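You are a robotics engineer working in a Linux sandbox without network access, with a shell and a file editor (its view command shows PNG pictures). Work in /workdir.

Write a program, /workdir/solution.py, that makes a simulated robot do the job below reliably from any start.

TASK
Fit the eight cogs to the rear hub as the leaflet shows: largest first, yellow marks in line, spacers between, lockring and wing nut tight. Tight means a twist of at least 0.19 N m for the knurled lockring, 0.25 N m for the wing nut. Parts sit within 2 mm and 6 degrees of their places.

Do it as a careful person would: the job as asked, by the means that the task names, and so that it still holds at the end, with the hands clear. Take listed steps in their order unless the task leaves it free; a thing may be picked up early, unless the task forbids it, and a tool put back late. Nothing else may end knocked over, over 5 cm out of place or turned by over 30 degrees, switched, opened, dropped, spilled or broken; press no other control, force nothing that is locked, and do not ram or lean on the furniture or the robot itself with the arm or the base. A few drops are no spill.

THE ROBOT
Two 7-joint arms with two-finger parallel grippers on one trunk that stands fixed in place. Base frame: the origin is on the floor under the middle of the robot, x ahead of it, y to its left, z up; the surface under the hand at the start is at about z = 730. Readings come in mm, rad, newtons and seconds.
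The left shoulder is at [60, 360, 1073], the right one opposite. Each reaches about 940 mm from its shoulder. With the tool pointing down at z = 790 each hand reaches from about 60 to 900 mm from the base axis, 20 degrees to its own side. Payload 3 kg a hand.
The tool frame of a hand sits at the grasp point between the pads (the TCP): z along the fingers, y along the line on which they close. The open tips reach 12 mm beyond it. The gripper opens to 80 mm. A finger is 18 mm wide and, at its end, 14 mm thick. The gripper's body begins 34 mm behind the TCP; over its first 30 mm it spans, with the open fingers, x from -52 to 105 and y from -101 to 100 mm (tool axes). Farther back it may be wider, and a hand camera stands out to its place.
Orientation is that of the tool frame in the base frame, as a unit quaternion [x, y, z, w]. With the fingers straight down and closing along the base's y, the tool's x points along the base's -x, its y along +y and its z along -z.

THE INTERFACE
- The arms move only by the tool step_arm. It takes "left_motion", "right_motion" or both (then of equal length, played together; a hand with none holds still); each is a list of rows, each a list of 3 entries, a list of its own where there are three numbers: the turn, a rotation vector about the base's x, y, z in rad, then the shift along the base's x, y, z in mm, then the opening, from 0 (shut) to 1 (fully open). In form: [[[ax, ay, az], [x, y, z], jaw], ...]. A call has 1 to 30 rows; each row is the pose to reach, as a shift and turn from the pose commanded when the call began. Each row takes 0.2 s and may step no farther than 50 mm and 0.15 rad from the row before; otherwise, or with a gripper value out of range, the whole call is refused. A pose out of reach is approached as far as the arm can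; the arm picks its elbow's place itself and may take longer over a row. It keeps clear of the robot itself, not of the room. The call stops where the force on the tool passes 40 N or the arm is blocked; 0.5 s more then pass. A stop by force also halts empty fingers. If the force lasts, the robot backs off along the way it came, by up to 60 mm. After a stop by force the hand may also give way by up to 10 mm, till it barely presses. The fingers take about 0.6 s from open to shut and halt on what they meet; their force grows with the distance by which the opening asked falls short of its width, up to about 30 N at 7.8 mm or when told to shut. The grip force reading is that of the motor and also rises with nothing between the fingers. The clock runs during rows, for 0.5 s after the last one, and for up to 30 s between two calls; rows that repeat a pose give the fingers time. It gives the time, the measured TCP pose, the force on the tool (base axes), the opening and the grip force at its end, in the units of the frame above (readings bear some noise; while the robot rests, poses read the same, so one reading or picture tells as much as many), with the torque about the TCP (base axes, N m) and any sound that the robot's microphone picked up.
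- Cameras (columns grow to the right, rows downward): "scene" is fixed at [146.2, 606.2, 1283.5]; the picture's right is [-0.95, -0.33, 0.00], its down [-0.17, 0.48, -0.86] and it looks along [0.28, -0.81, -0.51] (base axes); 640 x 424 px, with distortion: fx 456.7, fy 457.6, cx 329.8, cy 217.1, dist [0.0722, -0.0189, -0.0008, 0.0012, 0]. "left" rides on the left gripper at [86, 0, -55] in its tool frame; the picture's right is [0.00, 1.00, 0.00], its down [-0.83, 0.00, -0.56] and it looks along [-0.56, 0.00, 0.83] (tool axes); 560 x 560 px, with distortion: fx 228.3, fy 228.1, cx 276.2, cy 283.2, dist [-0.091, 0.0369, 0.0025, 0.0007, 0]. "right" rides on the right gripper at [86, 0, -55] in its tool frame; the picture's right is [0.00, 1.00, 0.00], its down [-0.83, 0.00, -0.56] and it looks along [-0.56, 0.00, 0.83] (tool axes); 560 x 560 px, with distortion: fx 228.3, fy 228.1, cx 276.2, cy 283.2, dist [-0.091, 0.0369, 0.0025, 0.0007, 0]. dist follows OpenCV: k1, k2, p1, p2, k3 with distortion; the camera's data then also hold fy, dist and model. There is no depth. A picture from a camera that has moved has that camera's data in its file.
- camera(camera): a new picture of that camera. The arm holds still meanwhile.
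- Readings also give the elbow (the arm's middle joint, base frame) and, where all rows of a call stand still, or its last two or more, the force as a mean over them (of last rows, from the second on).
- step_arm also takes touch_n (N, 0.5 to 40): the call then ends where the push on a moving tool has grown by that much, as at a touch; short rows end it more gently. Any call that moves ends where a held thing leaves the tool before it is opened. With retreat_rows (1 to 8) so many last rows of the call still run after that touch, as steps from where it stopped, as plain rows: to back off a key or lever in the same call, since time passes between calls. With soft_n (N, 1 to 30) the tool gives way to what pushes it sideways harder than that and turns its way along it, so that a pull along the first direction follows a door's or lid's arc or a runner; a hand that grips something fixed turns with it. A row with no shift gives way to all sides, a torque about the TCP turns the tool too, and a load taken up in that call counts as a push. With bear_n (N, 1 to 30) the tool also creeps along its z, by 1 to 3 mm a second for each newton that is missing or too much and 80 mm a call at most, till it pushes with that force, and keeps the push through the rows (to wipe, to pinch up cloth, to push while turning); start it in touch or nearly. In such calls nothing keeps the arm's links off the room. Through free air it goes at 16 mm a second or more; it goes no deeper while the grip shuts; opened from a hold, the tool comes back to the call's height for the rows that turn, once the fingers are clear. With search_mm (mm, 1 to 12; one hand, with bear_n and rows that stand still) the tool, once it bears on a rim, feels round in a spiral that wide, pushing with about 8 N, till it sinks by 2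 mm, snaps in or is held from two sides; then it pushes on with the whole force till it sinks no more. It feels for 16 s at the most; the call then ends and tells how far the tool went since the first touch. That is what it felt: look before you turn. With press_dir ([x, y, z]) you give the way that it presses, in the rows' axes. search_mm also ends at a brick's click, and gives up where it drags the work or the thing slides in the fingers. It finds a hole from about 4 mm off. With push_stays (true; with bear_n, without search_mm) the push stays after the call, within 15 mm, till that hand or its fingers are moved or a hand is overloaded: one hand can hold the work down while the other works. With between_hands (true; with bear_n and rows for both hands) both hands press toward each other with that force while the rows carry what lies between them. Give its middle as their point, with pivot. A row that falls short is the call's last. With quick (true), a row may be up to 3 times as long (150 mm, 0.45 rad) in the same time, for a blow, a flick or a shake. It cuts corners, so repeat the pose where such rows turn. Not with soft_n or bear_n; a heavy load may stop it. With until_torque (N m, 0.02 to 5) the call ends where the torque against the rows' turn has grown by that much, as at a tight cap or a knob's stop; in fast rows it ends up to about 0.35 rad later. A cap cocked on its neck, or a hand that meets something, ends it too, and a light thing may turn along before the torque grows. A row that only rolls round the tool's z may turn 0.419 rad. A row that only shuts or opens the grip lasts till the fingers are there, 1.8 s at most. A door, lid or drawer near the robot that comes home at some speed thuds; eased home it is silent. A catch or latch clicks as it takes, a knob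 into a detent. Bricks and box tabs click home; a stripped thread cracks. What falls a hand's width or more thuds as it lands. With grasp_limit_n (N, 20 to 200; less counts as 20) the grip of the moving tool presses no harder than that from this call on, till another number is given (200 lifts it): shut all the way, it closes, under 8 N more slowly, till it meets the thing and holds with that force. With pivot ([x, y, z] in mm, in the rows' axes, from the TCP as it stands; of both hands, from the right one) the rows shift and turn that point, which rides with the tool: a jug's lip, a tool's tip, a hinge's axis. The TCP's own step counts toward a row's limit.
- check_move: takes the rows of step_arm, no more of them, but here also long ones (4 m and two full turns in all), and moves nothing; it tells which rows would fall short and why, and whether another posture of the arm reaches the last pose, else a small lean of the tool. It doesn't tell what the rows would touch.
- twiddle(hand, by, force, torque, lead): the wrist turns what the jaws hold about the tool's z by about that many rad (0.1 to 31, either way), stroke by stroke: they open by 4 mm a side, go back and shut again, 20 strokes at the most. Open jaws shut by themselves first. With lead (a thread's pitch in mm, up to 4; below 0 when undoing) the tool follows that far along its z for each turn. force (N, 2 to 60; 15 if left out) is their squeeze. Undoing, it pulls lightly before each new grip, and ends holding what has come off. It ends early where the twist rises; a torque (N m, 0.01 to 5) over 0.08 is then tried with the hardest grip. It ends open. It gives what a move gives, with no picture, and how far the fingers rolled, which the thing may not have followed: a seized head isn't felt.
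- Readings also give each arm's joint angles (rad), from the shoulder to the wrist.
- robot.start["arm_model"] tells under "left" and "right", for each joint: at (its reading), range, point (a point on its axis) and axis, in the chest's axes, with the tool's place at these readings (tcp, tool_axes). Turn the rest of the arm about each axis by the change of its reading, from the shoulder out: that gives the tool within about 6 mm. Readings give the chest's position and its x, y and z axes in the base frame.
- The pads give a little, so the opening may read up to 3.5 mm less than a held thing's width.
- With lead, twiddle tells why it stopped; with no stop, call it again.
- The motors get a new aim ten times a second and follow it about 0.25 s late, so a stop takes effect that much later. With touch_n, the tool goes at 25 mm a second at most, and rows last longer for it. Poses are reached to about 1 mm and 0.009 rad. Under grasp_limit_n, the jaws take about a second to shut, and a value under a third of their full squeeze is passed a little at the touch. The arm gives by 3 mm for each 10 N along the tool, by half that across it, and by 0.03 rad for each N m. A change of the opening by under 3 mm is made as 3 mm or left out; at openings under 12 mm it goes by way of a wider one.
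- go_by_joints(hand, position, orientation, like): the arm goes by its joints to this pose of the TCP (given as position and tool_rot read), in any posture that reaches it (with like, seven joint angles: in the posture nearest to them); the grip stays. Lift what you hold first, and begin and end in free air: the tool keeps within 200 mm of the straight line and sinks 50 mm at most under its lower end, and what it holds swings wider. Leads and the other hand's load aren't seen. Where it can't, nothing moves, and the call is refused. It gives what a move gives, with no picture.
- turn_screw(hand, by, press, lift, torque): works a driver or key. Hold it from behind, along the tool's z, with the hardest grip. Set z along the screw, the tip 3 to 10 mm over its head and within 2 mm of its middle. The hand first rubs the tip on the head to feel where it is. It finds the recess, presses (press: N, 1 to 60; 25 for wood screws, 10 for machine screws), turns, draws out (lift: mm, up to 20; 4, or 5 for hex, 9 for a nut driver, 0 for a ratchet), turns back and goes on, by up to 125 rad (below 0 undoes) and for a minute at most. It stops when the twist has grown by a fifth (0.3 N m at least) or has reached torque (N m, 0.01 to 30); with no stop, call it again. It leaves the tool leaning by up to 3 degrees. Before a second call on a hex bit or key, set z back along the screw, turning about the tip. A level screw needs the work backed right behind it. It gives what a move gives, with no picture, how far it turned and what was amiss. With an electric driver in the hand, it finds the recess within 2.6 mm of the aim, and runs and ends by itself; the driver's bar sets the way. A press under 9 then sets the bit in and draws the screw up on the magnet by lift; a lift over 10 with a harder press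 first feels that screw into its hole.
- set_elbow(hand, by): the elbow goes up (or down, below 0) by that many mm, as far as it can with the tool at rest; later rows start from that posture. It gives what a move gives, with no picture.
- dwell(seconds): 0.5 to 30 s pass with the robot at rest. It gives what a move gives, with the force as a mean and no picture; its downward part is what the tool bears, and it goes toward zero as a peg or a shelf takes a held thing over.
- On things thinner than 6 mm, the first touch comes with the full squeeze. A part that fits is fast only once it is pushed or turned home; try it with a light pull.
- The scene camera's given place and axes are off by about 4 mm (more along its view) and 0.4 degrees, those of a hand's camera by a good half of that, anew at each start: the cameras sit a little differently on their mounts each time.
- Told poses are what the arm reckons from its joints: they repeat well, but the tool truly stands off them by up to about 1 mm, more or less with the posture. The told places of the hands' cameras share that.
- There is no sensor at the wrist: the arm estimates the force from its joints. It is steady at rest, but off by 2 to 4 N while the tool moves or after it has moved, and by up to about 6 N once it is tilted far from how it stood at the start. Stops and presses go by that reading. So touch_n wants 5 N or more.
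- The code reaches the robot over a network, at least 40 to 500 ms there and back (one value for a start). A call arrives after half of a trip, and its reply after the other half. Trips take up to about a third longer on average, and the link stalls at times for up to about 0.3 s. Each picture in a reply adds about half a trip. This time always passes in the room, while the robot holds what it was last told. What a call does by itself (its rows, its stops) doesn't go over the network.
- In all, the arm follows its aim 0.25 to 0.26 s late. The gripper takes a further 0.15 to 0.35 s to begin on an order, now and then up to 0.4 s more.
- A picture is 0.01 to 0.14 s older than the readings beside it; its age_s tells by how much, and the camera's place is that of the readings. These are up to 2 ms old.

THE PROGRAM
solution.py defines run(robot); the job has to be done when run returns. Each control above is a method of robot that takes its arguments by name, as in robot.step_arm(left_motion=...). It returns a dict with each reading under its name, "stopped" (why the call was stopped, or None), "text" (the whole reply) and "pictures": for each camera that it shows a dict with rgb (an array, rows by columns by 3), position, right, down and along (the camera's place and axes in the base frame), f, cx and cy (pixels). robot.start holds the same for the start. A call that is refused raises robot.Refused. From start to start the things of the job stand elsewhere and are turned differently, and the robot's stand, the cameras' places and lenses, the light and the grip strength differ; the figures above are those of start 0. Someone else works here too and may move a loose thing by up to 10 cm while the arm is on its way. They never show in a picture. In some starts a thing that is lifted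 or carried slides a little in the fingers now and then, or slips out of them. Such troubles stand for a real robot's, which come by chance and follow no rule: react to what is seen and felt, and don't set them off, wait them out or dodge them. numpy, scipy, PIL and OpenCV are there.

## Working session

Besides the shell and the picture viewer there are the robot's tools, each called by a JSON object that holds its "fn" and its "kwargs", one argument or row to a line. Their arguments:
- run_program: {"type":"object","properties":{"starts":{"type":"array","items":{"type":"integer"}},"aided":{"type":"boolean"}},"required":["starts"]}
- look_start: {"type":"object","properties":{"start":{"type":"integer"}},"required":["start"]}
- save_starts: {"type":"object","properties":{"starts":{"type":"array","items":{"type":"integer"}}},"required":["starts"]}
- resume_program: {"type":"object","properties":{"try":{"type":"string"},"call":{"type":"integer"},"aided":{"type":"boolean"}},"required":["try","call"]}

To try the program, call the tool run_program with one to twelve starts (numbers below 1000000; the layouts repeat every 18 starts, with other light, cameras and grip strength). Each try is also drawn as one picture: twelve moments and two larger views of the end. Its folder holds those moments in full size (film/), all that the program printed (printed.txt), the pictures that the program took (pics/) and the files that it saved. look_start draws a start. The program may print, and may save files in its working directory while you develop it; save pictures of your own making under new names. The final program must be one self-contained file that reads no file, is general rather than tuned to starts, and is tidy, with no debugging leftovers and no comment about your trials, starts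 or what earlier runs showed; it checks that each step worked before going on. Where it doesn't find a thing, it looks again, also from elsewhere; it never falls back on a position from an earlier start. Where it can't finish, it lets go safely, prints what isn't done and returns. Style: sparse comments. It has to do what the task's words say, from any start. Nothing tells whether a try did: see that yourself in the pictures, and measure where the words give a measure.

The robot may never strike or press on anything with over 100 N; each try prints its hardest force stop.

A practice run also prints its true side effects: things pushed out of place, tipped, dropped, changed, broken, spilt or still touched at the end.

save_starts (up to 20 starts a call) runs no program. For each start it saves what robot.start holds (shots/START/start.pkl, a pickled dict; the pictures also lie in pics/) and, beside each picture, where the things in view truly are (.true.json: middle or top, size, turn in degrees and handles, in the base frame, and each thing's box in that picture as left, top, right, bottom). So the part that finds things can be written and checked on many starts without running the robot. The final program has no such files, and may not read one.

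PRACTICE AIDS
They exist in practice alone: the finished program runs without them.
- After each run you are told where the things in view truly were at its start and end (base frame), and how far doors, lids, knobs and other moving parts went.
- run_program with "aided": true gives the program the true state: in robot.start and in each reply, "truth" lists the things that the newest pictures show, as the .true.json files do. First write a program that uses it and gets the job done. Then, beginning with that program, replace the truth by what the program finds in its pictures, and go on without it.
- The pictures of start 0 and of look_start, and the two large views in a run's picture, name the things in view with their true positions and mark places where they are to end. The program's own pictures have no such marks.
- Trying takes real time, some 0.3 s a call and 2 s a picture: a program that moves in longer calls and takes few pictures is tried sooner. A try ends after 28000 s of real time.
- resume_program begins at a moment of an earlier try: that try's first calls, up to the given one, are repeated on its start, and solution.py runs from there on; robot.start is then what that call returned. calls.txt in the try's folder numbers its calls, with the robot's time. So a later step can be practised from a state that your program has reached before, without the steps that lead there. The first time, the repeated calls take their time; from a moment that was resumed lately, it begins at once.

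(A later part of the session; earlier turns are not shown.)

```bash
cd /workdir; cat > dev/lg <<'E'
#!/bin/bash
# lg folder from to : compact log between calls
awk -v a=${2:-0} -v b=${3:-99999} '{n=substr($2,2)+0} n>=a && n<=b || $2 !~ /^#/' /workdir/runs/$1/log.txt | grep -vE '^\s*[0-9.]+ #[0-9]+ +(> (spot_hub|in_hand|deep_enough|line_up|thread_on|take |approach|mount|check)|look |< (line_up|thread_on|mount|take ))' | sed -E "s/ q [-0-9. ]+ (-?[0-9.]+) / q7 \1 /; s/ cpu [0-9.]+//; s/\{'bear_n.*went since the first touch:/FEEL/; s/'//g; s/ step / /; s/ +/ /g; s/; the commanded pose is now the measured one//; s/stopped in row/STOP/" | cut -c1-${4:-200}
E
chmod +x dev/lg; dev/lg 022_start0 16
```

```text
 28.6 #16 . r 4 398.2 -448.9 870.1 y-0.0 t33.9 w 79.9 g 0.0 F [-0.7, 1.2, 1.1] Tz 0.18 q7 -0.1 
 28.6 #17 > take_stock [v] [[206,506],[-598,-298]] [sleeve]
 28.6 #17 < take_stock None 
 31.4 #18 . r 2 398.7 -448.8 930.2 y-0.0 t33.7 w 79.9 g 0.1 F [0.9, 2.3, 1.4] Tz 0.01 q7 -0.1 
 33.6 #19 . r 4 561.0 -450.1 950.0 y0.1 t34.1 w 79.9 g 0.0 F [2.2, 0.4, -0.3] Tz -0.17 q7 -0.1 
 35.9 #20 . r 4 562.5 -448.0 870.0 y0.0 t34.2 w 79.9 g 0.1 F [2.6, 0.6, 1.2] Tz 0.03 q7 -0.1 
 35.9 #21 > take_stock [v] [[371,671],[-597,-297]] [sleeve]
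 35.9 #21 < take_stock None 
 38.2 #22 . r 2 562.5 -448.2 929.7 y0.0 t34.1 w 79.9 g 0.0 F [1.4, -1.1, 1.7] Tz -0.36 q7 -0.1 
 40.5 #23 . r 8 397.6 -257.8 929.7 y0.2 t33.8 w 79.9 g 0.1 F [0.5, 0.7, 1.4] Tz -0.04 q7 0.1 
 40.5 #24 > take_stock [v] [[205,505],[-407,-107]] [sleeve]
 40.5 #24 < take_stock None sle:0.69(309 -126 748)
 40.5 #24 < search None
 40.5 #24 < survey None
 40.5 #24 ========= lockring
 43.4 #25 . r 1 397.9 -258.2 949.8 y0.2 t33.8 w 79.9 g 0.0 F [0.8, 0.8, -0.1] Tz 0.09 q7 0.2 
 45.1 #26 . r 5 480.1 -355.0 980.4 y0.2 t33.8 w 79.9 g 0.1 F [1.0, -0.8, 0.3] Tz -0.16 q7 0.0 
 47.2 #27 . l 7 339.5 -65.1 950.1 y0.2 t0.1 w 55.9 g 0.1 F [0.1, 0.8, 1.8] Tz 0.15 q7 1.0 
 49.1 #28 . l 6 340.5 -65.1 797.6 y-0.5 t0.2 w 55.9 g 0.1 F [0.2, 0.8, 0.4] Tz 0.07 q7 1.2 
 49.1 #29 pin lockring 0.71 P(340.6 -65.0 746.0 y-0.0 l0.0) true []
 49.1 #29 < approach Grip(left 340.6 -65.0 755.5 y-0.0 t0.0 ((0, 9.5), 0))
 52.0 #30 . l 9 340.8 -64.4 755.2 y0.2 t0.2 w 55.9 g 0.1 F [-1.3, -0.6, 0.3] Tz 0.11 q7 1.2 {touch_n: 8} 
 54.1 #31 . l 3 340.8 -64.4 755.4 y0.2 t0.2 w 40.2 g 17.6 F [-1.3, -0.6, 0.2] Tz 0.12 q7 1.2 {grasp_limit_n: 20} 
 55.4 #32 . l 3 340.8 -64.4 755.4 y0.2 t0.2 w 40.0 g 29.8 F [-1.4, -0.6, 0.3] Tz 0.11 q7 1.2 {grasp_limit_n: 200} 
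 56.9 #33 . l 4 340.6 -64.7 771.8 y0.2 t0.1 w 40.0 g 29.2 F [-0.4, -1.9, 1.6] Tz 0.02 q7 1.2 
 58.6 #34 . r 5 480.2 -454.4 980.1 y0.1 t33.8 w 79.9 g 0.0 F [2.1, 0.5, 1.6] Tz -0.03 q7 -0.1 
 60.1 #35 . l 4 340.8 -63.7 940.6 y0.3 t0.3 w 40.0 g 28.7 F [-1.9, -0.2, -0.5] Tz 0.13 q7 1.0 
 62.4 #36 . l 8 550.4 -165.5 941.2 y-0.2 t0.3 w 40.0 g 29.5 F [1.6, -0.5, 0.4] Tz 0.14 q7 0.9 
 62.4 #37 < in_hand P(550.5 -165.7 931.6 y-0.2 l0.3) q 0.64 true []
 62.4 #37 < spot_hub True P(480.1 -164.8 870.5 y179.9 l0.0) agree 0.59
 64.9 #38 . l 7 480.3 -164.3 940.8 y-0.1 t0.4 w 40.0 g 28.8 F [1.8, -1.0, 0.5] Tz 0.2 q7 1.0 
 64.9 #39 < in_hand P(480.8 -164.2 931.2 y-0.1 l0.4) q 0.61 true []
 64.9 #39 < spot_hub True P(480.1 -164.8 870.6 y179.9 l0.0) agree 0.58
 68.2 #40 . l 11 480.0 -164.7 890.3 y0.3 t0.2 w 39.7 g 28.4 F [0.4, -0.2, 0.8] Tz 0.14 q7 1.0 {touch_n: 8} 
 69.4 #41 . l 2 479.5 -164.9 889.8 y-0.1 t0.5 w 40.0 g 28.7 F [0.2, 1.1, 1.7] Tz 0.08 q7 1.0 
 73.9 #42 . l 3 479.1 -164.6 887.7 y-0.1 t0.3 w 40.0 g 28.9 F [0.3, 0.7, 1.8] Tz 0.07 q7 1.0 FEEL [-0.1, 0.0, 0.0], STOP 3 (left hand): it sank and bears again, or is held from two sides]
 73.9 #42 < deep_enough True P(479.7 -164.5 878.1 y-0.1 l0.3)
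 73.9 #42 > screw_down left lockring P(-0.6 0.0 9.6 y180.0 l180.0)
 75.3 #43 . l 3 479.7 -165.0 887.9 y45.3 t0.3 w 39.7 g 28.2 F [1.2, -4.0, -0.6] Tz -0.09 q7 1.7 
 76.6 #44 . l 14 479.6 -164.9 887.9 y32.8 t0.3 w 39.7 g 28.9 F [0.1, -1.6, -0.8] Tz 0.29 q7 1.5 {until_torque: 0.16} [STOP 3 (left hand): the torque grew by the amount asked]
 76.6 #44 > tighten left lockring 52
 78.7 #46 . l 3 479.6 -165.0 887.9 y32.4 t0.4 w 45.9 g 0.1 F [-0.7, -0.9, -0.4] Tz 0.33 q7 1.5 
 80.7 #47 . l 2 479.6 -165.0 887.9 y32.4 t0.4 w 39.7 g 29.5 F [-0.6, -0.9, -0.1] Tz 0.35 q7 1.5 
 81.9 #48 . r dwel 0 480.2 -454.2 980.2 y0.1 t33.8 w 79.9 g 0.1 F [1.9, 0.8, 2.2] Tz -0.02 q7 -0.1 {seconds: 0.5} 
 83.1 #49 . r dwel 0 480.2 -454.2 980.2 y0.1 t33.8 w 79.9 g 0.1 F [1.9, 0.8, 2.2] Tz -0.02 q7 -0.1 {seconds: 0.5} 
 84.3 #50 . r dwel 0 480.2 -454.2 980.2 y0.1 t33.8 w 79.9 g 0.1 F [1.8, 0.8, 2.1] Tz -0.02 q7 -0.1 {seconds: 0.5} 
 87.9 #51 . l 14 479.6 -164.9 887.8 y18.2 t0.3 w 40.0 g 29.6 F [-0.3, -0.6, 2.4] Tz 0.3 q7 1.3 {until_torque: 0.12} 
 89.1 #52 . r dwel 0 480.2 -454.2 980.2 y0.1 t33.8 w 79.9 g 0.1 F [1.9, 0.8, 2.1] Tz -0.04 q7 -0.1 {seconds: 0.5} 
 90.3 #53 . r dwel 0 480.2 -454.2 980.2 y0.1 t33.8 w 79.9 g 0.0 F [1.9, 0.8, 2.1] Tz -0.03 q7 -0.1 {seconds: 0.5} 
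 91.5 #54 . r dwel 0 480.2 -454.2 980.2 y0.1 t33.8 w 79.9 g 0.0 F [1.9, 0.9, 2.2] Tz -0.03 q7 -0.1 {seconds: 0.5} 
 95.3 #56 . l 14 479.6 -164.8 887.8 y3.8 t0.4 w 40.0 g 30.4 F [0.4, 0.0, 1.0] Tz 0.28 q7 1.1 {until_torque: 0.12} 
 96.5 #57 . r dwel 0 480.2 -454.2 980.2 y0.1 t33.8 w 79.9 g 0.0 F [1.9, 0.8, 2.1] Tz -0.04 q7 -0.1 {seconds: 0.5} 
 97.7 #58 . r dwel 0 480.2 -454.2 980.2 y0.1 t33.8 w 79.9 g 0.1 F [1.9, 0.8, 2.1] Tz -0.02 q7 -0.1 {seconds: 0.5} 
 98.9 #59 . r dwel 0 480.2 -454.2 980.2 y0.1 t33.8 w 79.9 g 0.1 F [1.9, 0.8, 2.1] Tz -0.04 q7 -0.1 {seconds: 0.5} 
 103.1 #61 . l 14 479.6 -164.7 887.7 y-10.6 t0.4 w 40.0 g 30.2 F [1.5, 0.7, 1.2] Tz 0.2 q7 0.8 {until_torque: 0.12} 
 104.3 #62 . r dwel 0 480.2 -454.2 980.2 y0.1 t33.8 w 79.9 g 0.1 F [1.9, 0.9, 2.1] Tz -0.02 q7 -0.1 {seconds: 0.5} 
 105.6 #63 . r dwel 0 480.2 -454.2 980.2 y0.1 t33.8 w 79.9 g 0.0 F [1.9, 0.8, 2.1] Tz -0.02 q7 -0.1 {seconds: 0.5} 
 106.8 #64 . r dwel 0 480.2 -454.2 980.2 y0.1 t33.8 w 79.9 g 0.1 F [1.9, 0.9, 2.1] Tz -0.03 q7 -0.1 {seconds: 0.5} 
 106.8 #65 < tighten True
 108.8 #66 . l 3 479.6 -164.7 887.7 y-10.6 t0.4 w 51.8 g 0.1 F [1.2, 0.5, 1.0] Tz 0.16 q7 0.8 
 108.8 #66 < screw_down None
 109.9 #67 . l 2 479.6 -164.2 935.5 y-10.6 t0.4 w 51.8 g 0.0 F [-0.5, -0.5, 0.8] Tz 0.16 q7 0.8 
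 111.2 #68 . l 3 509.6 -171.1 939.2 y-10.6 t0.3 w 79.9 g 0.1 F [-0.3, -0.6, -0.1] Tz 0.18 q7 0.8 
 111.2 #69 < check None
 111.2 #69 ========= sleeve
 114.9 #70 . l 12 308.6 -123.9 950.8 y75.1 t34.0 w 32.9 g 0.1 F [2.2, 0.6, 3.2] Tz 0.18 q7 1.4 
 116.8 #71 . l 6 309.7 -125.4 800.0 y74.9 t34.2 w 32.9 g 0.0 F [2.7, 2.2, 3.3] Tz 0.28 q7 0.8 
 116.8 #72 pin sleeve 0.66 P(309.4 -125.8 748.0 y-0.0 l0.0) true [([309.0, -126.0, 748.0], 16.0, 0)]
 116.8 #72 < approach Grip(left 309.8 -124.4 758.0 y75.0 t34.0 ((34, 10.0), 0))
 119.7 #73 . l 9 309.5 -124.1 757.5 y74.9 t33.7 w 32.9 g 0.0 F [0.9, 0.7, 2.9] Tz 0.36 q7 0.6 {touch_n: 8} 
 121.8 #74 . l 3 309.6 -124.1 757.7 y75.0 t33.8 w 17.3 g 17.8 F [1.0, 0.8, 2.9] Tz 0.36 q7 0.6 {grasp_limit_n: 20} 
 123.1 #75 . l 3 309.6 -124.1 757.7 y75.0 t33.8 w 17.0 g 29.9 F [1.1, 0.7, 2.8] Tz 0.36 q7 0.6 {grasp_limit_n: 200} 
 124.6 #76 . l 4 309.5 -124.3 773.8 y74.9 t33.7 w 17.0 g 30.3 F [2.2, 2.2, 0.0] Tz 0.11 q7 0.7 
 126.1 #77 . l 4 310.1 -123.6 943.0 y74.9 t33.7 w 17.0 g 30.2 F [-0.1, 1.9, 1.2] Tz 0.22 q7 1.4 
 128.0 #78 . l 6 480.6 -93.6 944.0 y90.1 t34.0 w 17.0 g 29.8 F [1.2, 1.5, 2.1] Tz 0.3 q7 1.6 
 128.0 #79 < in_hand P(480.7 -95.0 934.1 y15.1 l0.2) q 0.64 true [([480.0, -95.0, 934.0], 31.0, 0)]
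 128.0 #79 < spot_hub True P(480.5 -165.0 870.5 y-179.8 l0.0) agree 0.53
 130.5 #80 . l 7 479.9 -163.9 943.4 y90.2 t34.1 w 17.0 g 29.3 F [1.3, 1.6, 2.3] Tz 0.21 q7 1.8 
 130.5 #81 < in_hand P(480.0 -165.8 933.9 y15.1 l0.2) q 0.73 true [([479.0, -166.0, 933.0], 31.0, 0)]
 130.5 #81 < spot_hub True P(480.5 -165.0 870.5 y-179.8 l0.0) agree 0.54
 132.4 #82 . l 4 480.9 -163.5 927.6 y89.9 t33.9 w 17.0 g 29.8 F [0.9, 1.5, 3.4] Tz 0.22 q7 1.7 {touch_n: 8} 
 133.5 #83 . l 2 480.1 -162.9 927.5 y90.2 t34.1 w 17.0 g 29.7 F [0.7, 1.4, 3.1] Tz 0.19 q7 1.7 
 141.1 #84 . l 3 480.7 -163.5 900.7 y90.3 t34.1 w 17.0 g 30.0 F [0.4, 0.8, 2.5] Tz 0.27 q7 1.7 FEEL [1.1, 0.1, 0.0], STOP 3 (left hand): it sank and bears again, or is held from two sides]
 141.1 #84 < deep_enough False P(480.8 -165.4 891.2 y15.3 l0.1)
 143.3 #85 . l 8 480.9 -163.5 939.6 y90.5 t34.1 w 17.0 g 29.7 F [0.0, 1.1, 1.8] Tz 0.28 q7 1.7 
 144.2 #86 . l 1 480.8 -163.6 942.5 y90.3 t34.1 w 17.0 g 29.6 F [2.0, 1.0, 2.8] Tz 0.14 q7 1.8 
 145.8 #87 . l 4 480.8 -93.3 943.6 y90.0 t34.0 w 17.0 g 30.3 F [1.4, -1.0, 2.6] Tz 0.3 q7 1.6 
 145.8 #88 < in_hand P(480.9 -94.9 934.1 y15.0 l0.1) q 0.64 true [([480.0, -95.0, 934.0], 31.0, 0)]
 145.8 #88 < spot_hub True P(479.8 -165.3 870.5 y-179.7 l0.0) agree 0.51
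 148.3 #89 . l 7 479.9 -163.4 942.6 y90.0 t34.0 w 17.0 g 29.9 F [2.4, 1.1, 2.8] Tz 0.1 q7 1.8 
 148.3 #90 < in_hand P(480.1 -165.4 933.3 y15.0 l0.1) q 0.72 true [([479.0, -165.0, 933.0], 31.0, 0)]
 148.3 #90 < spot_hub True P(479.9 -165.2 870.6 y-179.7 l0.0) agree 0.51
 150.2 #91 . l 4 479.8 -163.4 927.7 y90.0 t34.0 w 17.0 g 30.3 F [1.5, 1.0, 2.0] Tz 0.17 q7 1.7 {touch_n: 8} 
 151.2 #92 . l 2 479.6 -163.3 926.8 y90.2 t34.1 w 17.0 g 29.9 F [1.9, 0.3, 2.0] Tz 0.2 q7 1.7 
 161.6 #93 . l 3 479.9 -164.0 900.7 y90.9 t34.0 w 17.0 g 29.6 F [1.7, 1.1, 3.4] Tz 0.32 q7 1.7 FEEL [0.4, -0.8, 0.0], STOP 3 (left hand): it sank and bears again, or is held from two sides]
 161.6 #93 < deep_enough False P(480.1 -166.0 891.4 y15.9 l0.1)
 163.9 #94 . l 8 479.7 -164.1 939.3 y90.8 t34.1 w 17.0 g 29.6 F [1.2, 1.4, 1.9] Tz 0.23 q7 1.8 
 164.8 #95 . l 1 479.9 -164.1 942.8 y90.8 t34.1 w 17.0 g 30.1 F [0.4, 0.1, 2.5] Tz 0.21 q7 1.8 
 166.3 #96 . l 4 480.2 -93.2 943.1 y90.2 t34.1 w 17.0 g 29.4 F [3.0, 1.9, 2.3] Tz 0.07 q7 1.6 
 166.3 #97 < in_hand P(480.3 -94.9 933.9 y15.1 l0.2) q 0.63 true [([480.0, -95.0, 933.0], 31.0, 0)]
 166.3 #97 < spot_hub True P(480.5 -165.5 870.5 y-179.8 l0.0) agree 0.52
 168.8 #98 . l 7 480.0 -163.7 942.4 y89.9 t33.8 w 17.0 g 29.7 F [1.7, 0.7, 2.8] Tz 0.27 q7 1.8 
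 168.8 #99 < in_hand P(479.9 -161.6 929.3 y14.5 l14.9) q 0.78 true [([480.0, -165.0, 933.0], 31.0, 0)]
 168.8 #99 < spot_hub True P(480.2 -165.5 870.5 y-179.8 l0.0) agree 0.52
 170.5 #100 . l 3 480.2 -164.3 931.6 y89.9 t48.9 w 17.0 g 29.9 F [2.4, 1.1, 1.4] Tz 0.16 q7 1.1 {touch_n: 8} 
 171.6 #101 . l 2 480.3 -164.3 930.9 y90.1 t48.5 w 17.0 g 29.9 F [2.2, 1.3, 2.5] Tz 0.35 q7 1.1 
 180.9 #102 . l 3 479.6 -159.6 917.2 y89.8 t48.4 w 17.0 g 30.3 F [1.2, 0.8, 2.9] Tz 0.36 q7 1.1 FEEL [-0.8, 4.6, -8.8], STOP 3 (left hand): it sank and bears again, or is held from two sides]
 180.9 #102 < deep_enough False P(479.8 -160.9 903.9 y15.1 l0.4)
 182.8 #103 . l 6 479.5 -159.6 942.9 y89.7 t48.6 w 17.0 g 30.1 F [2.2, 2.1, 2.2] Tz 0.12 q7 1.1 
 183.7 #104 . l 1 479.7 -159.7 946.6 y89.7 t48.6 w 17.0 g 29.3 F [1.9, 1.6, 2.7] Tz 0.13 q7 1.2 
 185.3 #105 . l 4 479.4 -94.7 946.8 y90.0 t48.6 w 17.0 g 29.7 F [2.1, 0.7, 3.6] Tz 0.09 q7 1.0 
 185.3 #106 < in_hand P(479.4 -96.2 933.8 y15.2 l0.0) q 0.67 true [([479.0, -99.0, 938.0], 31.0, 13)]
 185.3 #106 < spot_hub True P(480.1 -165.1 870.5 y-179.8 l0.0) agree 0.45
 187.8 #107 . l 7 480.2 -163.3 947.4 y90.0 t48.7 w 17.0 g 29.8 F [2.5, 1.4, 4.1] Tz 0.13 q7 1.2 
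 187.8 #108 < in_hand P(480.1 -165.0 934.9 y15.2 l0.1) q 0.71 true [([480.0, -167.0, 938.0], 31.0, 13)]
 187.8 #108 < spot_hub True P(480.3 -164.8 870.7 y-179.8 l0.0) agree 0.43
 189.8 #109 . l 4 480.2 -162.9 930.1 y90.0 t48.7 w 17.0 g 30.2 F [2.4, 1.8, 4.0] Tz -0.04 q7 1.1 {touch_n: 8} 
 190.9 #110 . l 2 481.1 -162.7 931.2 y90.0 t48.7 w 17.0 g 30.3 F [2.4, 2.4, 3.7] Tz 0.02 q7 1.1 
 196.9 #111 . l 3 480.2 -159.8 917.1 y90.2 t48.0 w 17.0 g 29.2 F [1.6, 2.1, 4.8] Tz 0.35 q7 1.1 FEEL [-0.7, 2.9, -8.6], STOP 3 (left hand): it sank and bears again, or is held from two sides]
 196.9 #111 < deep_enough False P(480.0 -161.3 904.6 y15.1 l0.8)
 198.8 #112 . l 6 479.9 -160.3 942.3 y90.2 t48.1 w 17.0 g 30.1 F [1.5, 0.6, 2.9] Tz 0.2 q7 1.2 
 198.8 #112 ! thread_on it would not go on
 198.8 #112 ! mount it would not go on
 198.8 #112 sleeve: it would not go on
 200.9 #113 . l 3 480.0 -160.2 942.4 y90.2 t48.1 w 28.9 g 0.1 F [1.4, 0.7, 3.1] Tz 0.2 q7 1.2 [heard: thud]
 201.8 #114 . l 1 480.1 -160.3 949.9 y90.2 t48.0 w 28.9 g 0.0 F [2.9, 0.7, 2.5] Tz 0.21 q7 1.2 
 203.1 #115 . r 3 480.3 -454.4 980.1 y0.1 t33.8 w 79.9 g 0.1 F [1.3, 0.3, 1.4] Tz -0.2 q7 -0.1 
 203.1 #115 > search [sleeve]
 204.2 #116 . r 2 397.5 -448.7 949.4 y0.1 t33.8 w 79.9 g 0.1 F [2.3, 2.7, 0.1] Tz -0.05 q7 -0.1 
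 205.7 #117 . r 4 398.5 -449.5 870.9 y0.1 t34.1 w 79.9 g 0.0 F [1.0, 1.0, 0.7] Tz 0.09 q7 -0.1 
 205.7 #118 > take_stock [v] [[207,507],[-599,-299]] [sleeve]
 205.7 #118 < take_stock None 
 208.5 #119 . r 2 398.5 -449.5 929.8 y0.1 t33.9 w 79.9 g 0.1 F [1.8, 1.0, 0.7] Tz -0.12 q7 -0.1 
 210.1 #120 . r 4 562.8 -448.8 949.9 y-0.5 t34.2 w 79.9 g 0.1 F [1.9, 0.7, 2.4] Tz -0.03 q7 -0.1 
 211.6 #121 . r 4 561.2 -448.9 869.5 y0.2 t34.1 w 79.9 g 0.0 F [0.1, 2.4, 1.4] Tz 0.25 q7 -0.1 
 211.6 #122 > take_stock [v] [[369,669],[-599,-299]] [sleeve]
 211.6 #122 < take_stock None 
 214.9 #123 . l 7 480.4 32.3 979.8 y90.1 t48.2 w 28.9 g 0.1 F [0.9, 0.4, 1.5] Tz 0.28 q7 1.0 
 216.0 #124 . r 2 561.2 -448.7 930.9 y0.2 t33.9 w 79.9 g 0.1 F [2.3, 1.0, 0.1] Tz -0.01 q7 -0.1 
 218.3 #125 . r 8 397.7 -258.8 929.5 y0.1 t34.1 w 79.9 g 0.1 F [0.6, 2.1, 1.0] Tz 0.22 q7 0.1 
 218.3 #126 > take_stock [v] [[206,506],[-409,-109]] [sleeve]
 218.3 #126 < take_stock None 
 222.2 #127 . r 6 561.9 -258.2 929.6 y-0.0 t33.9 w 79.9 g 0.0 F [1.5, 1.7, 1.8] Tz 0.14 q7 0.2 
 222.2 #128 > take_stock [v] [[370,670],[-407,-107]] [sleeve]
 222.2 #128 < take_stock None 
 225.4 #129 . r 1 562.5 -258.2 950.7 y-0.0 t33.9 w 79.9 g 0.0 F [1.7, 1.8, 1.2] Tz 0.29 q7 0.2 
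 227.1 #130 . r 5 480.1 -357.6 979.4 y-0.0 t33.9 w 79.9 g 0.0 F [0.2, 1.0, -0.3] Tz 0.04 q7 0.0 
 230.6 #131 . l 14 398.2 -67.4 930.5 y0.2 t33.9 w 28.9 g 0.2 F [1.6, -0.4, 0.5] Tz 0.53 q7 0.7 
 230.6 #132 > take_stock [v] [[206,506],[-217,82]] [sleeve]
 230.6 #132 < take_stock None 
 234.7 #133 . l 6 561.7 -68.4 929.8 y-0.2 t33.8 w 28.9 g 0.2 F [1.2, -0.8, 1.5] Tz 0.19 q7 0.7 
 234.7 #134 > take_stock [v] [[369,669],[-218,81]] [sleeve]
 234.7 #134 < take_stock None sle:0.61(440 -184 762)
 234.7 #134 < search None
 239.3 #135 . r 5 479.9 -474.5 980.4 y-0.0 t33.9 w 79.9 g 0.1 F [0.6, 1.0, 1.6] Tz -0.11 q7 -0.2 
 244.0 #136 . l 20 444.0 -178.4 949.2 y-142.7 t46.3 w 32.9 g 0.1 F [-0.4, -1.9, 0.3] Tz 0.15 q7 -0.8 
 244.9 #137 . l 1 438.6 -185.1 950.6 y-149.4 t49.8 w 32.9 g 0.0 F [-0.7, -2.5, 1.2] Tz -0.07 q7 -0.9 
 246.8 #138 . l 6 437.8 -184.2 813.8 y-150.2 t49.9 w 32.9 g 0.1 F [0.5, 0.1, -0.3] Tz 0.04 q7 -0.7 
 246.8 #139 pin sleeve 0.02 P(445.7 -181.1 762.0 y0.0 l0.0) true [([656.0, -118.0, 739.0], 0.0, 90)]
 246.8 #139 > take_stock [v] [[319,559],[-303,-63]] [sleeve]
 246.8 #139 < take_stock None 
 246.8 #139 > search [sleeve]
 250.6 #140 . l 4 437.8 -184.0 949.8 y-150.2 t49.8 w 32.9 g 0.0 F [-1.0, -1.3, 0.6] Tz 0.14 q7 -0.9 
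 252.2 #141 . l 4 480.3 -158.9 980.2 y-150.2 t50.3 w 32.9 g 0.0 F [-0.9, -0.5, -2.5] Tz 0.08 q7 -1.0 
 253.4 #142 . r 3 398.6 -448.7 949.5 y-0.0 t33.8 w 79.9 g 0.2 F [2.9, 1.6, 1.8] Tz 0.13 q7 -0.1 
 254.9 #143 . r 4 397.7 -449.4 870.0 y-0.2 t34.4 w 79.9 g 0.0 F [3.0, 2.1, 2.5] Tz 0.25 q7 -0.1 
 254.9 #144 > take_stock [v] [[206,506],[-599,-299]] [sleeve]
 254.9 #144 < take_stock None 
 257.5 #145 . r 2 397.8 -449.2 930.2 y-0.2 t34.2 w 79.9 g 0.0 F [1.2, 0.2, 0.5] Tz -0.18 q7 -0.1 
 259.8 #146 . r 4 561.1 -449.1 950.0 y0.2 t34.2 w 79.9 g 0.0 F [0.4, 1.8, 2.5] Tz 0.01 q7 -0.1 
 262.0 #147 . r 4 562.7 -449.1 870.5 y-0.1 t33.9 w 79.9 g 0.0 F [1.5, 1.1, 0.8] Tz 0.06 q7 -0.1 
 262.0 #148 > take_stock [v] [[370,670],[-599,-299]] [sleeve]
 262.0 #148 < take_stock None 
 265.3 #149 . l 7 480.5 31.9 979.8 y-150.2 t50.3 w 32.9 g 0.1 F [-0.7, -1.3, -0.3] Tz 0.01 q7 -0.9 
 266.4 #150 . r 2 562.7 -449.3 929.2 y0.0 t33.9 w 79.9 g 0.0 F [3.5, 1.9, 0.6] Tz 0.04 q7 -0.1 
 268.7 #151 . r 8 397.5 -258.1 930.8 y-0.1 t33.9 w 79.9 g 0.0 F [0.8, 1.6, -0.1] Tz 0.01 q7 0.1 
 268.7 #152 > take_stock [v] [[205,505],[-408,-108]] [sleeve]
 268.7 #152 < take_stock None 
 272.7 #153 . r 6 562.6 -258.6 929.0 y-0.2 t33.9 w 79.9 g 0.0 F [1.6, 2.2, 2.4] Tz 0.13 q7 0.2 
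 272.7 #154 > take_stock [v] [[370,670],[-407,-107]] [sleeve]
 272.7 #154 < take_stock None 
 275.9 #155 . r 1 562.1 -258.4 950.5 y-0.2 t33.8 w 79.9 g 0.0 F [2.7, 1.6, 0.6] Tz -0.1 q7 0.2 
 277.6 #156 . r 5 480.2 -357.8 980.0 y-0.1 t34.0 w 79.9 g 0.1 F [1.4, 1.3, 1.9] Tz 0.05 q7 0.0 
 282.7 #157 . l 22 402.3 -62.1 932.6 y-9.1 t29.4 w 32.9 g 0.1 F [0.7, -1.1, -0.4] Tz 0.48 q7 0.6 
 284.2 #158 . l 4 399.0 -67.5 930.7 y0.1 t33.9 w 32.9 g 0.0 F [0.9, -0.3, 0.6] Tz 0.46 q7 0.7 
 284.2 #159 > take_stock [v] [[207,507],[-217,82]] [sleeve]
 284.2 #159 < take_stock None 
 288.4 #160 . l 6 560.8 -67.3 929.4 y0.1 t33.9 w 32.9 g 0.0 F [3.3, 0.5, 1.5] Tz 0.43 q7 0.7 
 288.4 #161 > take_stock [v] [[369,669],[-217,82]] [sleeve]
 288.4 #161 < take_stock None 
 292.9 #162 . l 6 399.6 121.9 949.8 y0.1 t33.9 w 32.9 g 0.0 F [1.0, -1.1, 0.5] Tz 0.41 q7 0.4 
 295.1 #163 . l 4 397.0 123.8 869.9 y-0.4 t34.1 w 32.9 g 0.1 F [1.2, -0.8, 1.2] Tz 0.4 q7 0.4 
 295.1 #164 > take_stock [v] [[205,505],[-26,273]] [sleeve]
 295.1 #164 < take_stock None 
 298.5 #165 . l 2 396.8 123.7 931.1 y-0.4 t34.0 w 32.9 g 0.1 F [0.0, -0.8, -1.0] Tz 0.25 q7 0.4 
 300.0 #166 . l 4 562.5 122.9 949.2 y0.1 t34.2 w 32.9 g 0.1 F [1.3, -0.3, 0.7] Tz 0.39 q7 0.4 
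 301.5 #167 . l 4 562.2 122.6 869.9 y0.0 t33.9 w 32.9 g 0.1 F [1.6, 0.9, 0.6] Tz 0.45 q7 0.4 
 301.5 #168 > take_stock [v] [[370,670],[-27,272]] [sleeve]
 301.5 #168 < take_stock None 
 301.5 #168 < search None
 301.5 #168 ! approach it was not found
 301.5 #168 ! mount it was not found
 301.5 #168 sleeve: it was not found
 304.8 #169 . l 3 562.1 122.6 869.9 y0.0 t33.9 w 45.1 g 0.0 F [1.6, 0.7, 0.6] Tz 0.44 q7 0.4 
 306.8 #170 . l 6 562.2 123.1 950.5 y0.0 t33.8 w 45.1 g 0.0 F [1.0, -0.2, 1.6] Tz 0.3 q7 0.4 
 308.0 #171 . r 3 480.5 -357.6 980.1 y-0.1 t34.0 w 79.9 g 0.2 F [1.7, 1.6, 1.8] Tz -0.03 q7 0.0 
 308.0 #171 > search [sleeve]
 310.1 #172 . r 3 399.0 -448.9 950.4 y0.0 t34.1 w 79.9 g 0.1 F [1.6, 0.0, 2.6] Tz 0.07 q7 -0.1 
 312.4 #173 . r 4 397.3 -449.5 869.8 y0.0 t34.1 w 79.9 g 0.1 F [0.3, 0.3, 1.9] Tz 0.1 q7 -0.1 
 312.4 #174 > take_stock [v] [[205,505],[-599,-299]] [sleeve]
 312.4 #174 < take_stock None 
 315.0 #175 . r 2 397.2 -449.2 930.5 y0.0 t33.9 w 79.9 g 0.1 F [1.4, 1.5, 0.8] Tz 0.02 q7 -0.1 
 316.5 #176 . r 4 562.6 -448.8 949.9 y0.0 t34.1 w 79.9 g 0.1 F [2.9, 0.8, 0.1] Tz -0.17 q7 -0.1 
 318.0 #177 . r 4 561.7 -448.9 869.8 y0.1 t34.2 w 79.9 g 0.1 F [1.6, 0.8, 2.1] Tz -0.11 q7 -0.1 
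 318.0 #178 > take_stock [v] [[370,670],[-599,-299]] [sleeve]
 318.0 #178 < take_stock None 
 320.5 #179 . r 2 561.6 -449.1 929.5 y0.1 t34.1 w 79.9 g 0.0 F [3.6, 0.2, 1.4] Tz -0.04 q7 -0.1 
 322.8 #180 . r 8 397.8 -258.1 930.5 y0.1 t34.0 w 79.9 g 0.1 F [2.2, 1.3, 0.8] Tz -0.13 q7 0.2 
 322.8 #181 > take_stock [v] [[206,506],[-408,-108]] [sleeve]
 322.8 #181 < take_stock None 
 326.4 #182 . r 6 562.3 -258.6 929.3 y0.1 t34.0 w 79.9 g 0.1 F [1.4, 2.0, 0.7] Tz 0.02 q7 0.1 
 326.4 #183 > take_stock [v] [[370,670],[-408,-108]] [sleeve]
 326.4 #183 < take_stock None sle:0.42(435 -141 748)
 326.4 #183 < search None
 326.4 #183 ! approach there is no room for the fingers
 326.4 #183 ! mount there is no room for the fingers
 326.4 #183 sleeve: there is no room for the fingers
 331.4 #184 . l 3 561.9 123.1 950.2 y0.0 t33.9 w 57.0 g 0.1 F [-0.3, -0.6, 0.7] Tz 0.33 q7 0.4 
 331.4 #184 time limit
 331.4 #184 end
```

```bash
cd /workdir; n=$(grep -m1 '> screw_down' runs/022_start10/log.txt | awk '{print substr($2,2)}'); dev/lg 022_start10 $((n-1)) 999 150 | cut -d' ' -f2-; echo; for s in 4 7; do grep -E '(=====|!|deep_enough (True|False)|< in_hand|pin |thud)' runs/022_start$s/log.txt | sed -E 's/ cpu [0-9.]+//; s/ +/ /g' | cut -c1-130; done
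```

```text
66.2 #35 . l 2 480.1 -66.0 890.6 y0.3 t0.5 w 39.8 g 35.2 F [0.5, 1.0, -0.3] Tz 0.14 q7 1.0 
76.1 #36 . l 3 480.5 -65.5 888.5 y0.0 t0.3 w 39.8 g 34.8 F [-0.5, -0.4, 0.5] Tz 0.12 q7 1.0 FEEL [0.1, 0.0, 0.0], STOP 3 (left hand): it sank and bea
76.1 #36 < deep_enough True P(480.5 -65.4 878.5 y0.0 l0.3)
76.1 #36 > screw_down left lockring P(-0.1 0.1 10.0 y180.0 l180.0)
77.8 #37 . l 4 480.2 -65.1 888.0 y48.2 t0.4 w 39.8 g 35.5 F [2.0, 1.4, -1.0] Tz -0.11 q7 1.7 
82.8 #38 . l 14 480.1 -64.9 887.3 y105.0 t0.1 w 39.8 g 34.7 F [-4.7, 0.3, -3.3] Tz 0.08 q7 -3.1 {until_torque: 0.16} 
88.0 #39 . l 15 480.7 -66.3 887.5 y48.7 t0.3 w 51.7 g 0.1 F [0.4, -0.1, 0.0] Tz 0.13 q7 1.7 
93.9 #40 . l 14 480.0 -65.3 887.2 y105.0 t0.2 w 39.6 g 36.0 F [-4.2, 2.1, 1.0] Tz 0.11 q7 -3.1 {until_torque: 0.16} 
98.5 #41 . l 15 481.5 -65.8 886.9 y48.7 t0.4 w 51.7 g 0.1 F [1.1, -0.7, 0.3] Tz 0.16 q7 1.7 
103.8 #42 . l 14 480.1 -65.2 886.8 y105.2 t0.4 w 39.6 g 36.0 F [-1.9, 2.5, -0.1] Tz 0.16 q7 -3.1 {until_torque: 0.16} 
108.5 #43 . l 15 481.4 -66.6 885.7 y48.9 t0.3 w 51.6 g 0.1 F [-0.6, 0.8, -0.4] Tz 0.01 q7 1.7 
110.5 #44 . l 14 480.0 -65.7 885.2 y35.5 t0.4 w 39.6 g 36.0 F [0.7, 0.4, 0.0] Tz 0.29 q7 1.5 {until_torque: 0.16} [STOP 3 (left hand): the torque gre
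110.5 #44 > tighten left lockring 52
113.1 #46 . l 3 480.0 -65.7 885.1 y35.4 t0.3 w 45.8 g 0.0 F [0.8, -0.2, 0.1] Tz 0.25 q7 1.5 
115.3 #47 . l 2 480.0 -65.7 885.1 y35.4 t0.3 w 39.6 g 36.1 F [1.0, -0.3, 0.2] Tz 0.24 q7 1.5 
116.7 #48 . r dwel 0 480.1 -354.4 979.6 y0.0 t34.2 w 80.0 g 0.1 F [1.0, 0.8, -1.2] Tz -0.11 q7 0.0 {seconds: 0.5} 
118.3 #49 . r dwel 0 480.1 -354.4 979.6 y0.0 t34.1 w 80.0 g 0.2 F [1.2, 0.9, -1.2] Tz -0.1 q7 0.0 {seconds: 0.5} 
119.7 #50 . r dwel 0 480.1 -354.4 979.6 y0.0 t34.2 w 80.0 g 0.0 F [1.1, 0.7, -1.2] Tz -0.1 q7 0.0 {seconds: 0.5} 
123.9 #51 . l 14 479.9 -65.7 885.1 y20.7 t0.3 w 39.6 g 36.0 F [1.8, 0.0, 0.5] Tz 0.23 q7 1.3 {until_torque: 0.12} 
125.3 #52 . r dwel 0 480.1 -354.4 979.6 y0.0 t34.2 w 80.0 g 0.1 F [1.1, 0.7, -1.1] Tz -0.09 q7 0.0 {seconds: 0.5} 
126.7 #53 . r dwel 0 480.1 -354.4 979.6 y0.0 t34.1 w 80.0 g 0.1 F [1.2, 0.7, -1.2] Tz -0.1 q7 0.0 {seconds: 0.5} 
128.1 #54 . r dwel 0 480.1 -354.4 979.6 y0.0 t34.2 w 80.0 g 0.0 F [1.3, 0.8, -1.0] Tz -0.1 q7 0.0 {seconds: 0.5} 
132.5 #56 . l 14 479.9 -65.7 885.1 y6.8 t0.4 w 39.6 g 35.5 F [1.2, -0.3, 1.1] Tz 0.2 q7 1.0 {until_torque: 0.12} 
133.9 #57 . r dwel 0 480.1 -354.4 979.6 y0.0 t34.2 w 80.0 g 0.0 F [0.9, 0.6, -0.9] Tz -0.1 q7 0.0 {seconds: 0.5} 
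135.3 #58 . r dwel 0 480.1 -354.4 979.6 y0.0 t34.1 w 80.0 g 0.0 F [1.1, 0.7, -1.2] Tz -0.1 q7 0.0 {seconds: 0.5} 
136.8 #59 . r dwel 0 480.1 -354.4 979.6 y0.0 t34.1 w 80.0 g 0.1 F [1.2, 0.7, -1.0] Tz -0.1 q7 0.0 {seconds: 0.5} 
141.5 #61 . l 14 479.9 -65.7 885.1 y-7.7 t0.4 w 39.6 g 35.7 F [1.2, 0.0, 0.4] Tz 0.19 q7 0.8 {until_torque: 0.12} 
142.9 #62 . r dwel 0 480.1 -354.4 979.6 y0.0 t34.2 w 80.0 g 0.0 F [1.1, 0.7, -0.8] Tz -0.1 q7 0.0 {seconds: 0.5} 
144.3 #63 . r dwel 0 480.1 -354.4 979.6 y0.0 t34.2 w 80.0 g 0.0 F [1.2, 0.8, -1.1] Tz -0.1 q7 0.0 {seconds: 0.5} 
145.8 #64 . r dwel 0 480.1 -354.4 979.6 y0.0 t34.1 w 80.0 g 0.2 F [1.2, 0.8, -0.9] Tz -0.07 q7 0.0 {seconds: 0.5} 
145.8 #65 < tighten True
148.5 #66 . l 3 479.9 -65.7 885.1 y-7.7 t0.4 w 51.7 g 0.1 F [1.0, -0.3, 0.2] Tz 0.17 q7 0.8 
148.5 #66 < screw_down None
149.8 #67 . l 2 479.9 -65.6 935.1 y-7.7 t0.4 w 51.7 g 0.0 F [0.5, -0.9, -0.2] Tz 0.01 q7 0.8 
151.4 #68 . l 3 510.1 -69.5 939.9 y-7.7 t0.4 w 79.7 g 0.0 F [0.9, 0.1, 0.8] Tz 0.01 q7 0.7 
151.4 #69 < check None
153.2 #70 . l 1 510.7 -70.2 979.5 y-7.6 t0.4 w 79.7 g 0.1 F [1.8, 0.0, -0.7] Tz 0.03 q7 0.7 
155.8 #71 . l 8 479.3 241.0 1030.0 y-0.2 t0.3 w 79.7 g 0.1 F [0.7, -1.1, 0.4] Tz 0.03 q7 0.2 
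157.9 #72 . r 5 480.1 -360.4 1029.9 y0.1 t0.2 w 80.0 g 0.0 F [0.0, 0.9, -0.1] Tz -0.12 q7 -0.0 
157.9 #72 end

 28.6 #18 ========= sleeve
 38.2 #23 pin sleeve 0.48 P(264.4 -246.3 739.0 y172.9 l90.0) true [([265.0, -247.0, 739.0], 88.0, 90)]
 44.4 #27 pin sleeve 0.49 P(264.4 -247.4 739.0 y177.1 l90.0) true [([265.0, -247.0, 739.0], 88.0, 90)]
 58.4 #34 < in_hand P(479.2 10.1 936.7 y89.9 l8.1) q 0.73 true [([479.0, 5.0, 933.0], 101.0, 0)]
 61.0 #36 < in_hand P(479.5 -69.6 932.3 y90.1 l12.3) q 0.77 true [([480.0, -71.0, 931.0], 101.0, 8)]
 83.3 #39 < deep_enough True P(479.5 -64.4 882.6 y89.5 l1.0)
 88.5 #44 ========= washer
 96.2 #49 pin washer 0.92 P(339.9 -125.2 752.0 y0.0 l0.0) true []
 109.0 #57 < in_hand P(549.0 -65.2 925.5 y-0.1 l0.1) q 0.80 true []
 111.4 #59 < in_hand P(480.5 -64.8 925.3 y0.3 l0.4) q 0.81 true []
 120.6 #62 < deep_enough True P(480.7 -64.7 891.2 y0.3 l0.1)
 125.1 #67 ========= wing nut
 130.9 #70 pin wing nut 0.74 P(358.5 -349.0 745.0 y73.7 l0.0) true []
 142.6 #77 < in_hand P(480.1 -133.4 930.9 y89.8 l0.4) q 0.59 true []
 144.9 #79 < in_hand P(480.4 -64.2 930.3 y90.4 l0.4) q 0.57 true []
 153.1 #82 < deep_enough True P(479.8 -64.7 905.0 y90.0 l0.5)
 18.1 #15 ========= sleeve
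 27.5 #18 pin sleeve 0.75 P(657.7 -39.6 748.0 y-0.0 l0.0) true [([658.0, -40.0, 748.0], -79.0, 0)]
 39.4 #25 < in_hand P(579.1 -87.1 936.5 y-74.0 l17.2) q 0.67 true [([579.0, -85.0, 933.0], -154.0, 0)]
 41.6 #27 < in_hand P(580.5 -15.5 926.4 y-74.8 l11.5) q 0.75 true [([581.0, -11.0, 931.0], -155.0, 17)]
 52.5 #29 < deep_enough False P(575.8 -3.0 897.6 y-74.9 l0.7)
 56.6 #33 < in_hand P(579.6 -87.6 941.3 y-74.5 l18.9) q 0.67 true [([580.0, -81.0, 940.0], -157.0, 29)]
 58.8 #35 < in_hand P(580.8 -15.2 934.0 y-75.6 l0.0) q 0.62 true [([581.0, -8.0, 934.0], -162.0, 48)]
 72.4 #38 < deep_enough False P(583.3 -6.8 906.4 y-75.1 l0.2)
 76.1 #42 < in_hand P(579.5 -84.9 933.5 y-75.3 l0.2) q 0.57 true [([580.0, -77.0, 934.0], -162.0, 48)]
 78.3 #44 < in_hand P(580.9 -15.7 934.0 y-75.9 l0.2) q 0.62 true [([581.0, -8.0, 934.0], -163.0, 48)]
 96.0 #47 < deep_enough True P(578.7 -2.8 878.6 y-75.5 l0.7)
 98.4 #49 . r step 3 578.8 -4.0 885.3 y-89.7 t82.5 w 26.8 g 0.0 F [-0.2, 0.9, -1.4] Tz 0.04 q 0.2 0.6 0.2 2.0 1.8 1.2 0.5 ['heard:
 101.0 #52 ========= washer
 106.9 #55 pin washer 0.91 P(440.2 -75.1 752.0 y0.0 l0.0) true []
 117.7 #62 < in_hand P(649.4 -15.1 925.2 y0.1 l0.1) q 0.42 true []
 119.9 #64 < in_hand P(580.1 -14.6 925.8 y0.1 l0.2) q 0.42 true []
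 119.9 #64 ! line_up the hub has moved
 119.9 #64 ! thread_on the hub has moved
 119.9 #64 ! mount the hub has moved
 157.6 #93 ! approach it was not found
 157.6 #93 ! mount it was not found
 191.9 #121 ! approach it was not found
 191.9 #121 ! mount it was not found
 227.7 #149 ! approach it was not found
 227.7 #149 ! mount it was not found
```

```bash
cd /workdir; dev/lg 022_start4 80 999 150 | cut -d' ' -f2- | grep -v dwel; cat runs/022_start4/printed.txt | head
```

```text
146.7 #80 . r 4 479.8 -66.5 926.3 y-90.2 t20.0 w 18.9 g 28.7 F [2.4, 1.1, -1.2] Tz 0.27 q7 1.7 {touch_n: 8} 
147.8 #81 . r 2 480.4 -65.5 926.3 y-90.2 t20.3 w 18.9 g 28.8 F [2.8, 0.0, -1.3] Tz 0.21 q7 1.7 
153.1 #82 . r 3 479.8 -66.2 915.9 y-90.0 t20.5 w 18.9 g 29.0 F [2.0, 1.2, 0.4] Tz 0.18 q7 1.6 FEEL [0.0, -0.1, 0.0], STOP 3 (right hand): it sank and
153.1 #82 < deep_enough True P(479.8 -64.7 905.0 y90.0 l0.5)
153.1 #82 > screw_down right wing nut P(-2.4 -0.1 10.7 y0.0 l160.0)
155.3 #83 . r 3 479.8 -66.2 916.0 y-90.1 t20.5 w 67.6 g 0.2 F [2.2, 0.7, 0.4] Tz 0.17 q7 1.6 
160.2 #84 . r 21 479.7 -64.7 913.6 y68.7 t2.2 w 67.6 g 0.1 F [4.3, 1.7, -0.9] Tz 0.01 q7 -0.5 
161.6 #85 . r 4 479.3 -64.7 913.4 y90.2 t0.1 w 67.6 g 0.0 F [1.5, -0.3, -1.4] Tz 0.1 q7 -0.9 
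163.3 #86 . r 2 479.5 -64.7 913.6 y109.7 t0.1 w 18.9 g 28.8 F [1.6, -0.2, 0.0] Tz 0.19 q7 -1.2 
166.5 #87 . r 9 479.6 -65.1 913.1 y-70.0 t0.4 w 18.9 g 29.0 F [2.1, 1.5, -2.8] Tz -0.07 q7 1.9 {until_torque: 0.16} 
169.9 #88 . r 10 479.0 -64.7 914.2 y109.7 t0.2 w 68.2 g 0.0 F [3.0, 0.3, -0.8] Tz 0.06 q7 -1.2 
172.4 #89 . r 9 479.9 -64.6 914.1 y64.1 t0.3 w 18.9 g 28.9 F [-0.3, 0.8, -0.4] Tz 0.04 q7 -0.4 {until_torque: 0.16} [STOP 5 (right hand): the torque 
172.4 #89 > tighten right wing nut 68
175.0 #91 . r 3 479.6 -64.6 913.1 y63.9 t0.3 w 24.8 g 0.0 F [0.3, 1.2, -0.4] Tz 0.09 q7 -0.4 
176.2 #92 . r 2 479.6 -64.6 913.2 y63.9 t0.3 w 18.9 g 28.8 F [0.6, 1.1, -0.3] Tz 0.11 q7 -0.4 
181.3 #96 . r 14 479.7 -64.7 913.2 y60.7 t0.2 w 18.9 g 28.7 F [2.4, 1.1, -0.9] Tz 0.23 q7 -0.4 {until_torque: 0.15} [STOP 5 (right hand): the torque 
188.8 #101 . r 14 479.7 -64.7 913.1 y46.4 t0.3 w 18.9 g 28.7 F [2.4, -1.2, -2.3] Tz 0.26 q7 -0.1 {until_torque: 0.15} 
195.8 #106 . r 14 479.7 -64.7 913.1 y32.0 t0.2 w 18.9 g 28.7 F [1.2, 0.1, -0.5] Tz 0.25 q7 0.1 {until_torque: 0.15} 
199.3 #110 < tighten True
201.7 #111 . r 3 479.7 -64.7 913.1 y32.0 t0.2 w 68.2 g 0.2 F [1.2, 0.1, -0.4] Tz 0.21 q7 0.1 
201.7 #111 < screw_down None
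202.6 #112 . r 1 479.6 -64.9 934.7 y32.0 t0.2 w 68.2 g 0.0 F [3.2, 1.0, -0.1] Tz 0.04 q7 0.1 
203.8 #113 . r 3 505.8 -48.8 940.0 y32.0 t0.2 w 80.0 g 0.1 F [0.4, 1.7, 1.0] Tz -0.03 q7 0.1 
203.8 #114 < check None
208.0 #115 . l 16 480.1 240.7 1030.2 y-0.2 t0.2 w 80.0 g 0.1 F [0.8, -0.1, 0.3] Tz -0.19 q7 0.5 
208.9 #116 . r 1 505.5 -48.9 979.8 y32.2 t0.2 w 80.0 g 0.1 F [1.8, 0.3, -1.1] Tz -0.02 q7 0.1 
211.3 #117 . r 8 480.2 -359.6 1030.3 y0.0 t0.2 w 80.0 g 0.1 F [1.5, -0.3, -0.8] Tz 0.08 q7 -0.0 
211.3 #117 end
```

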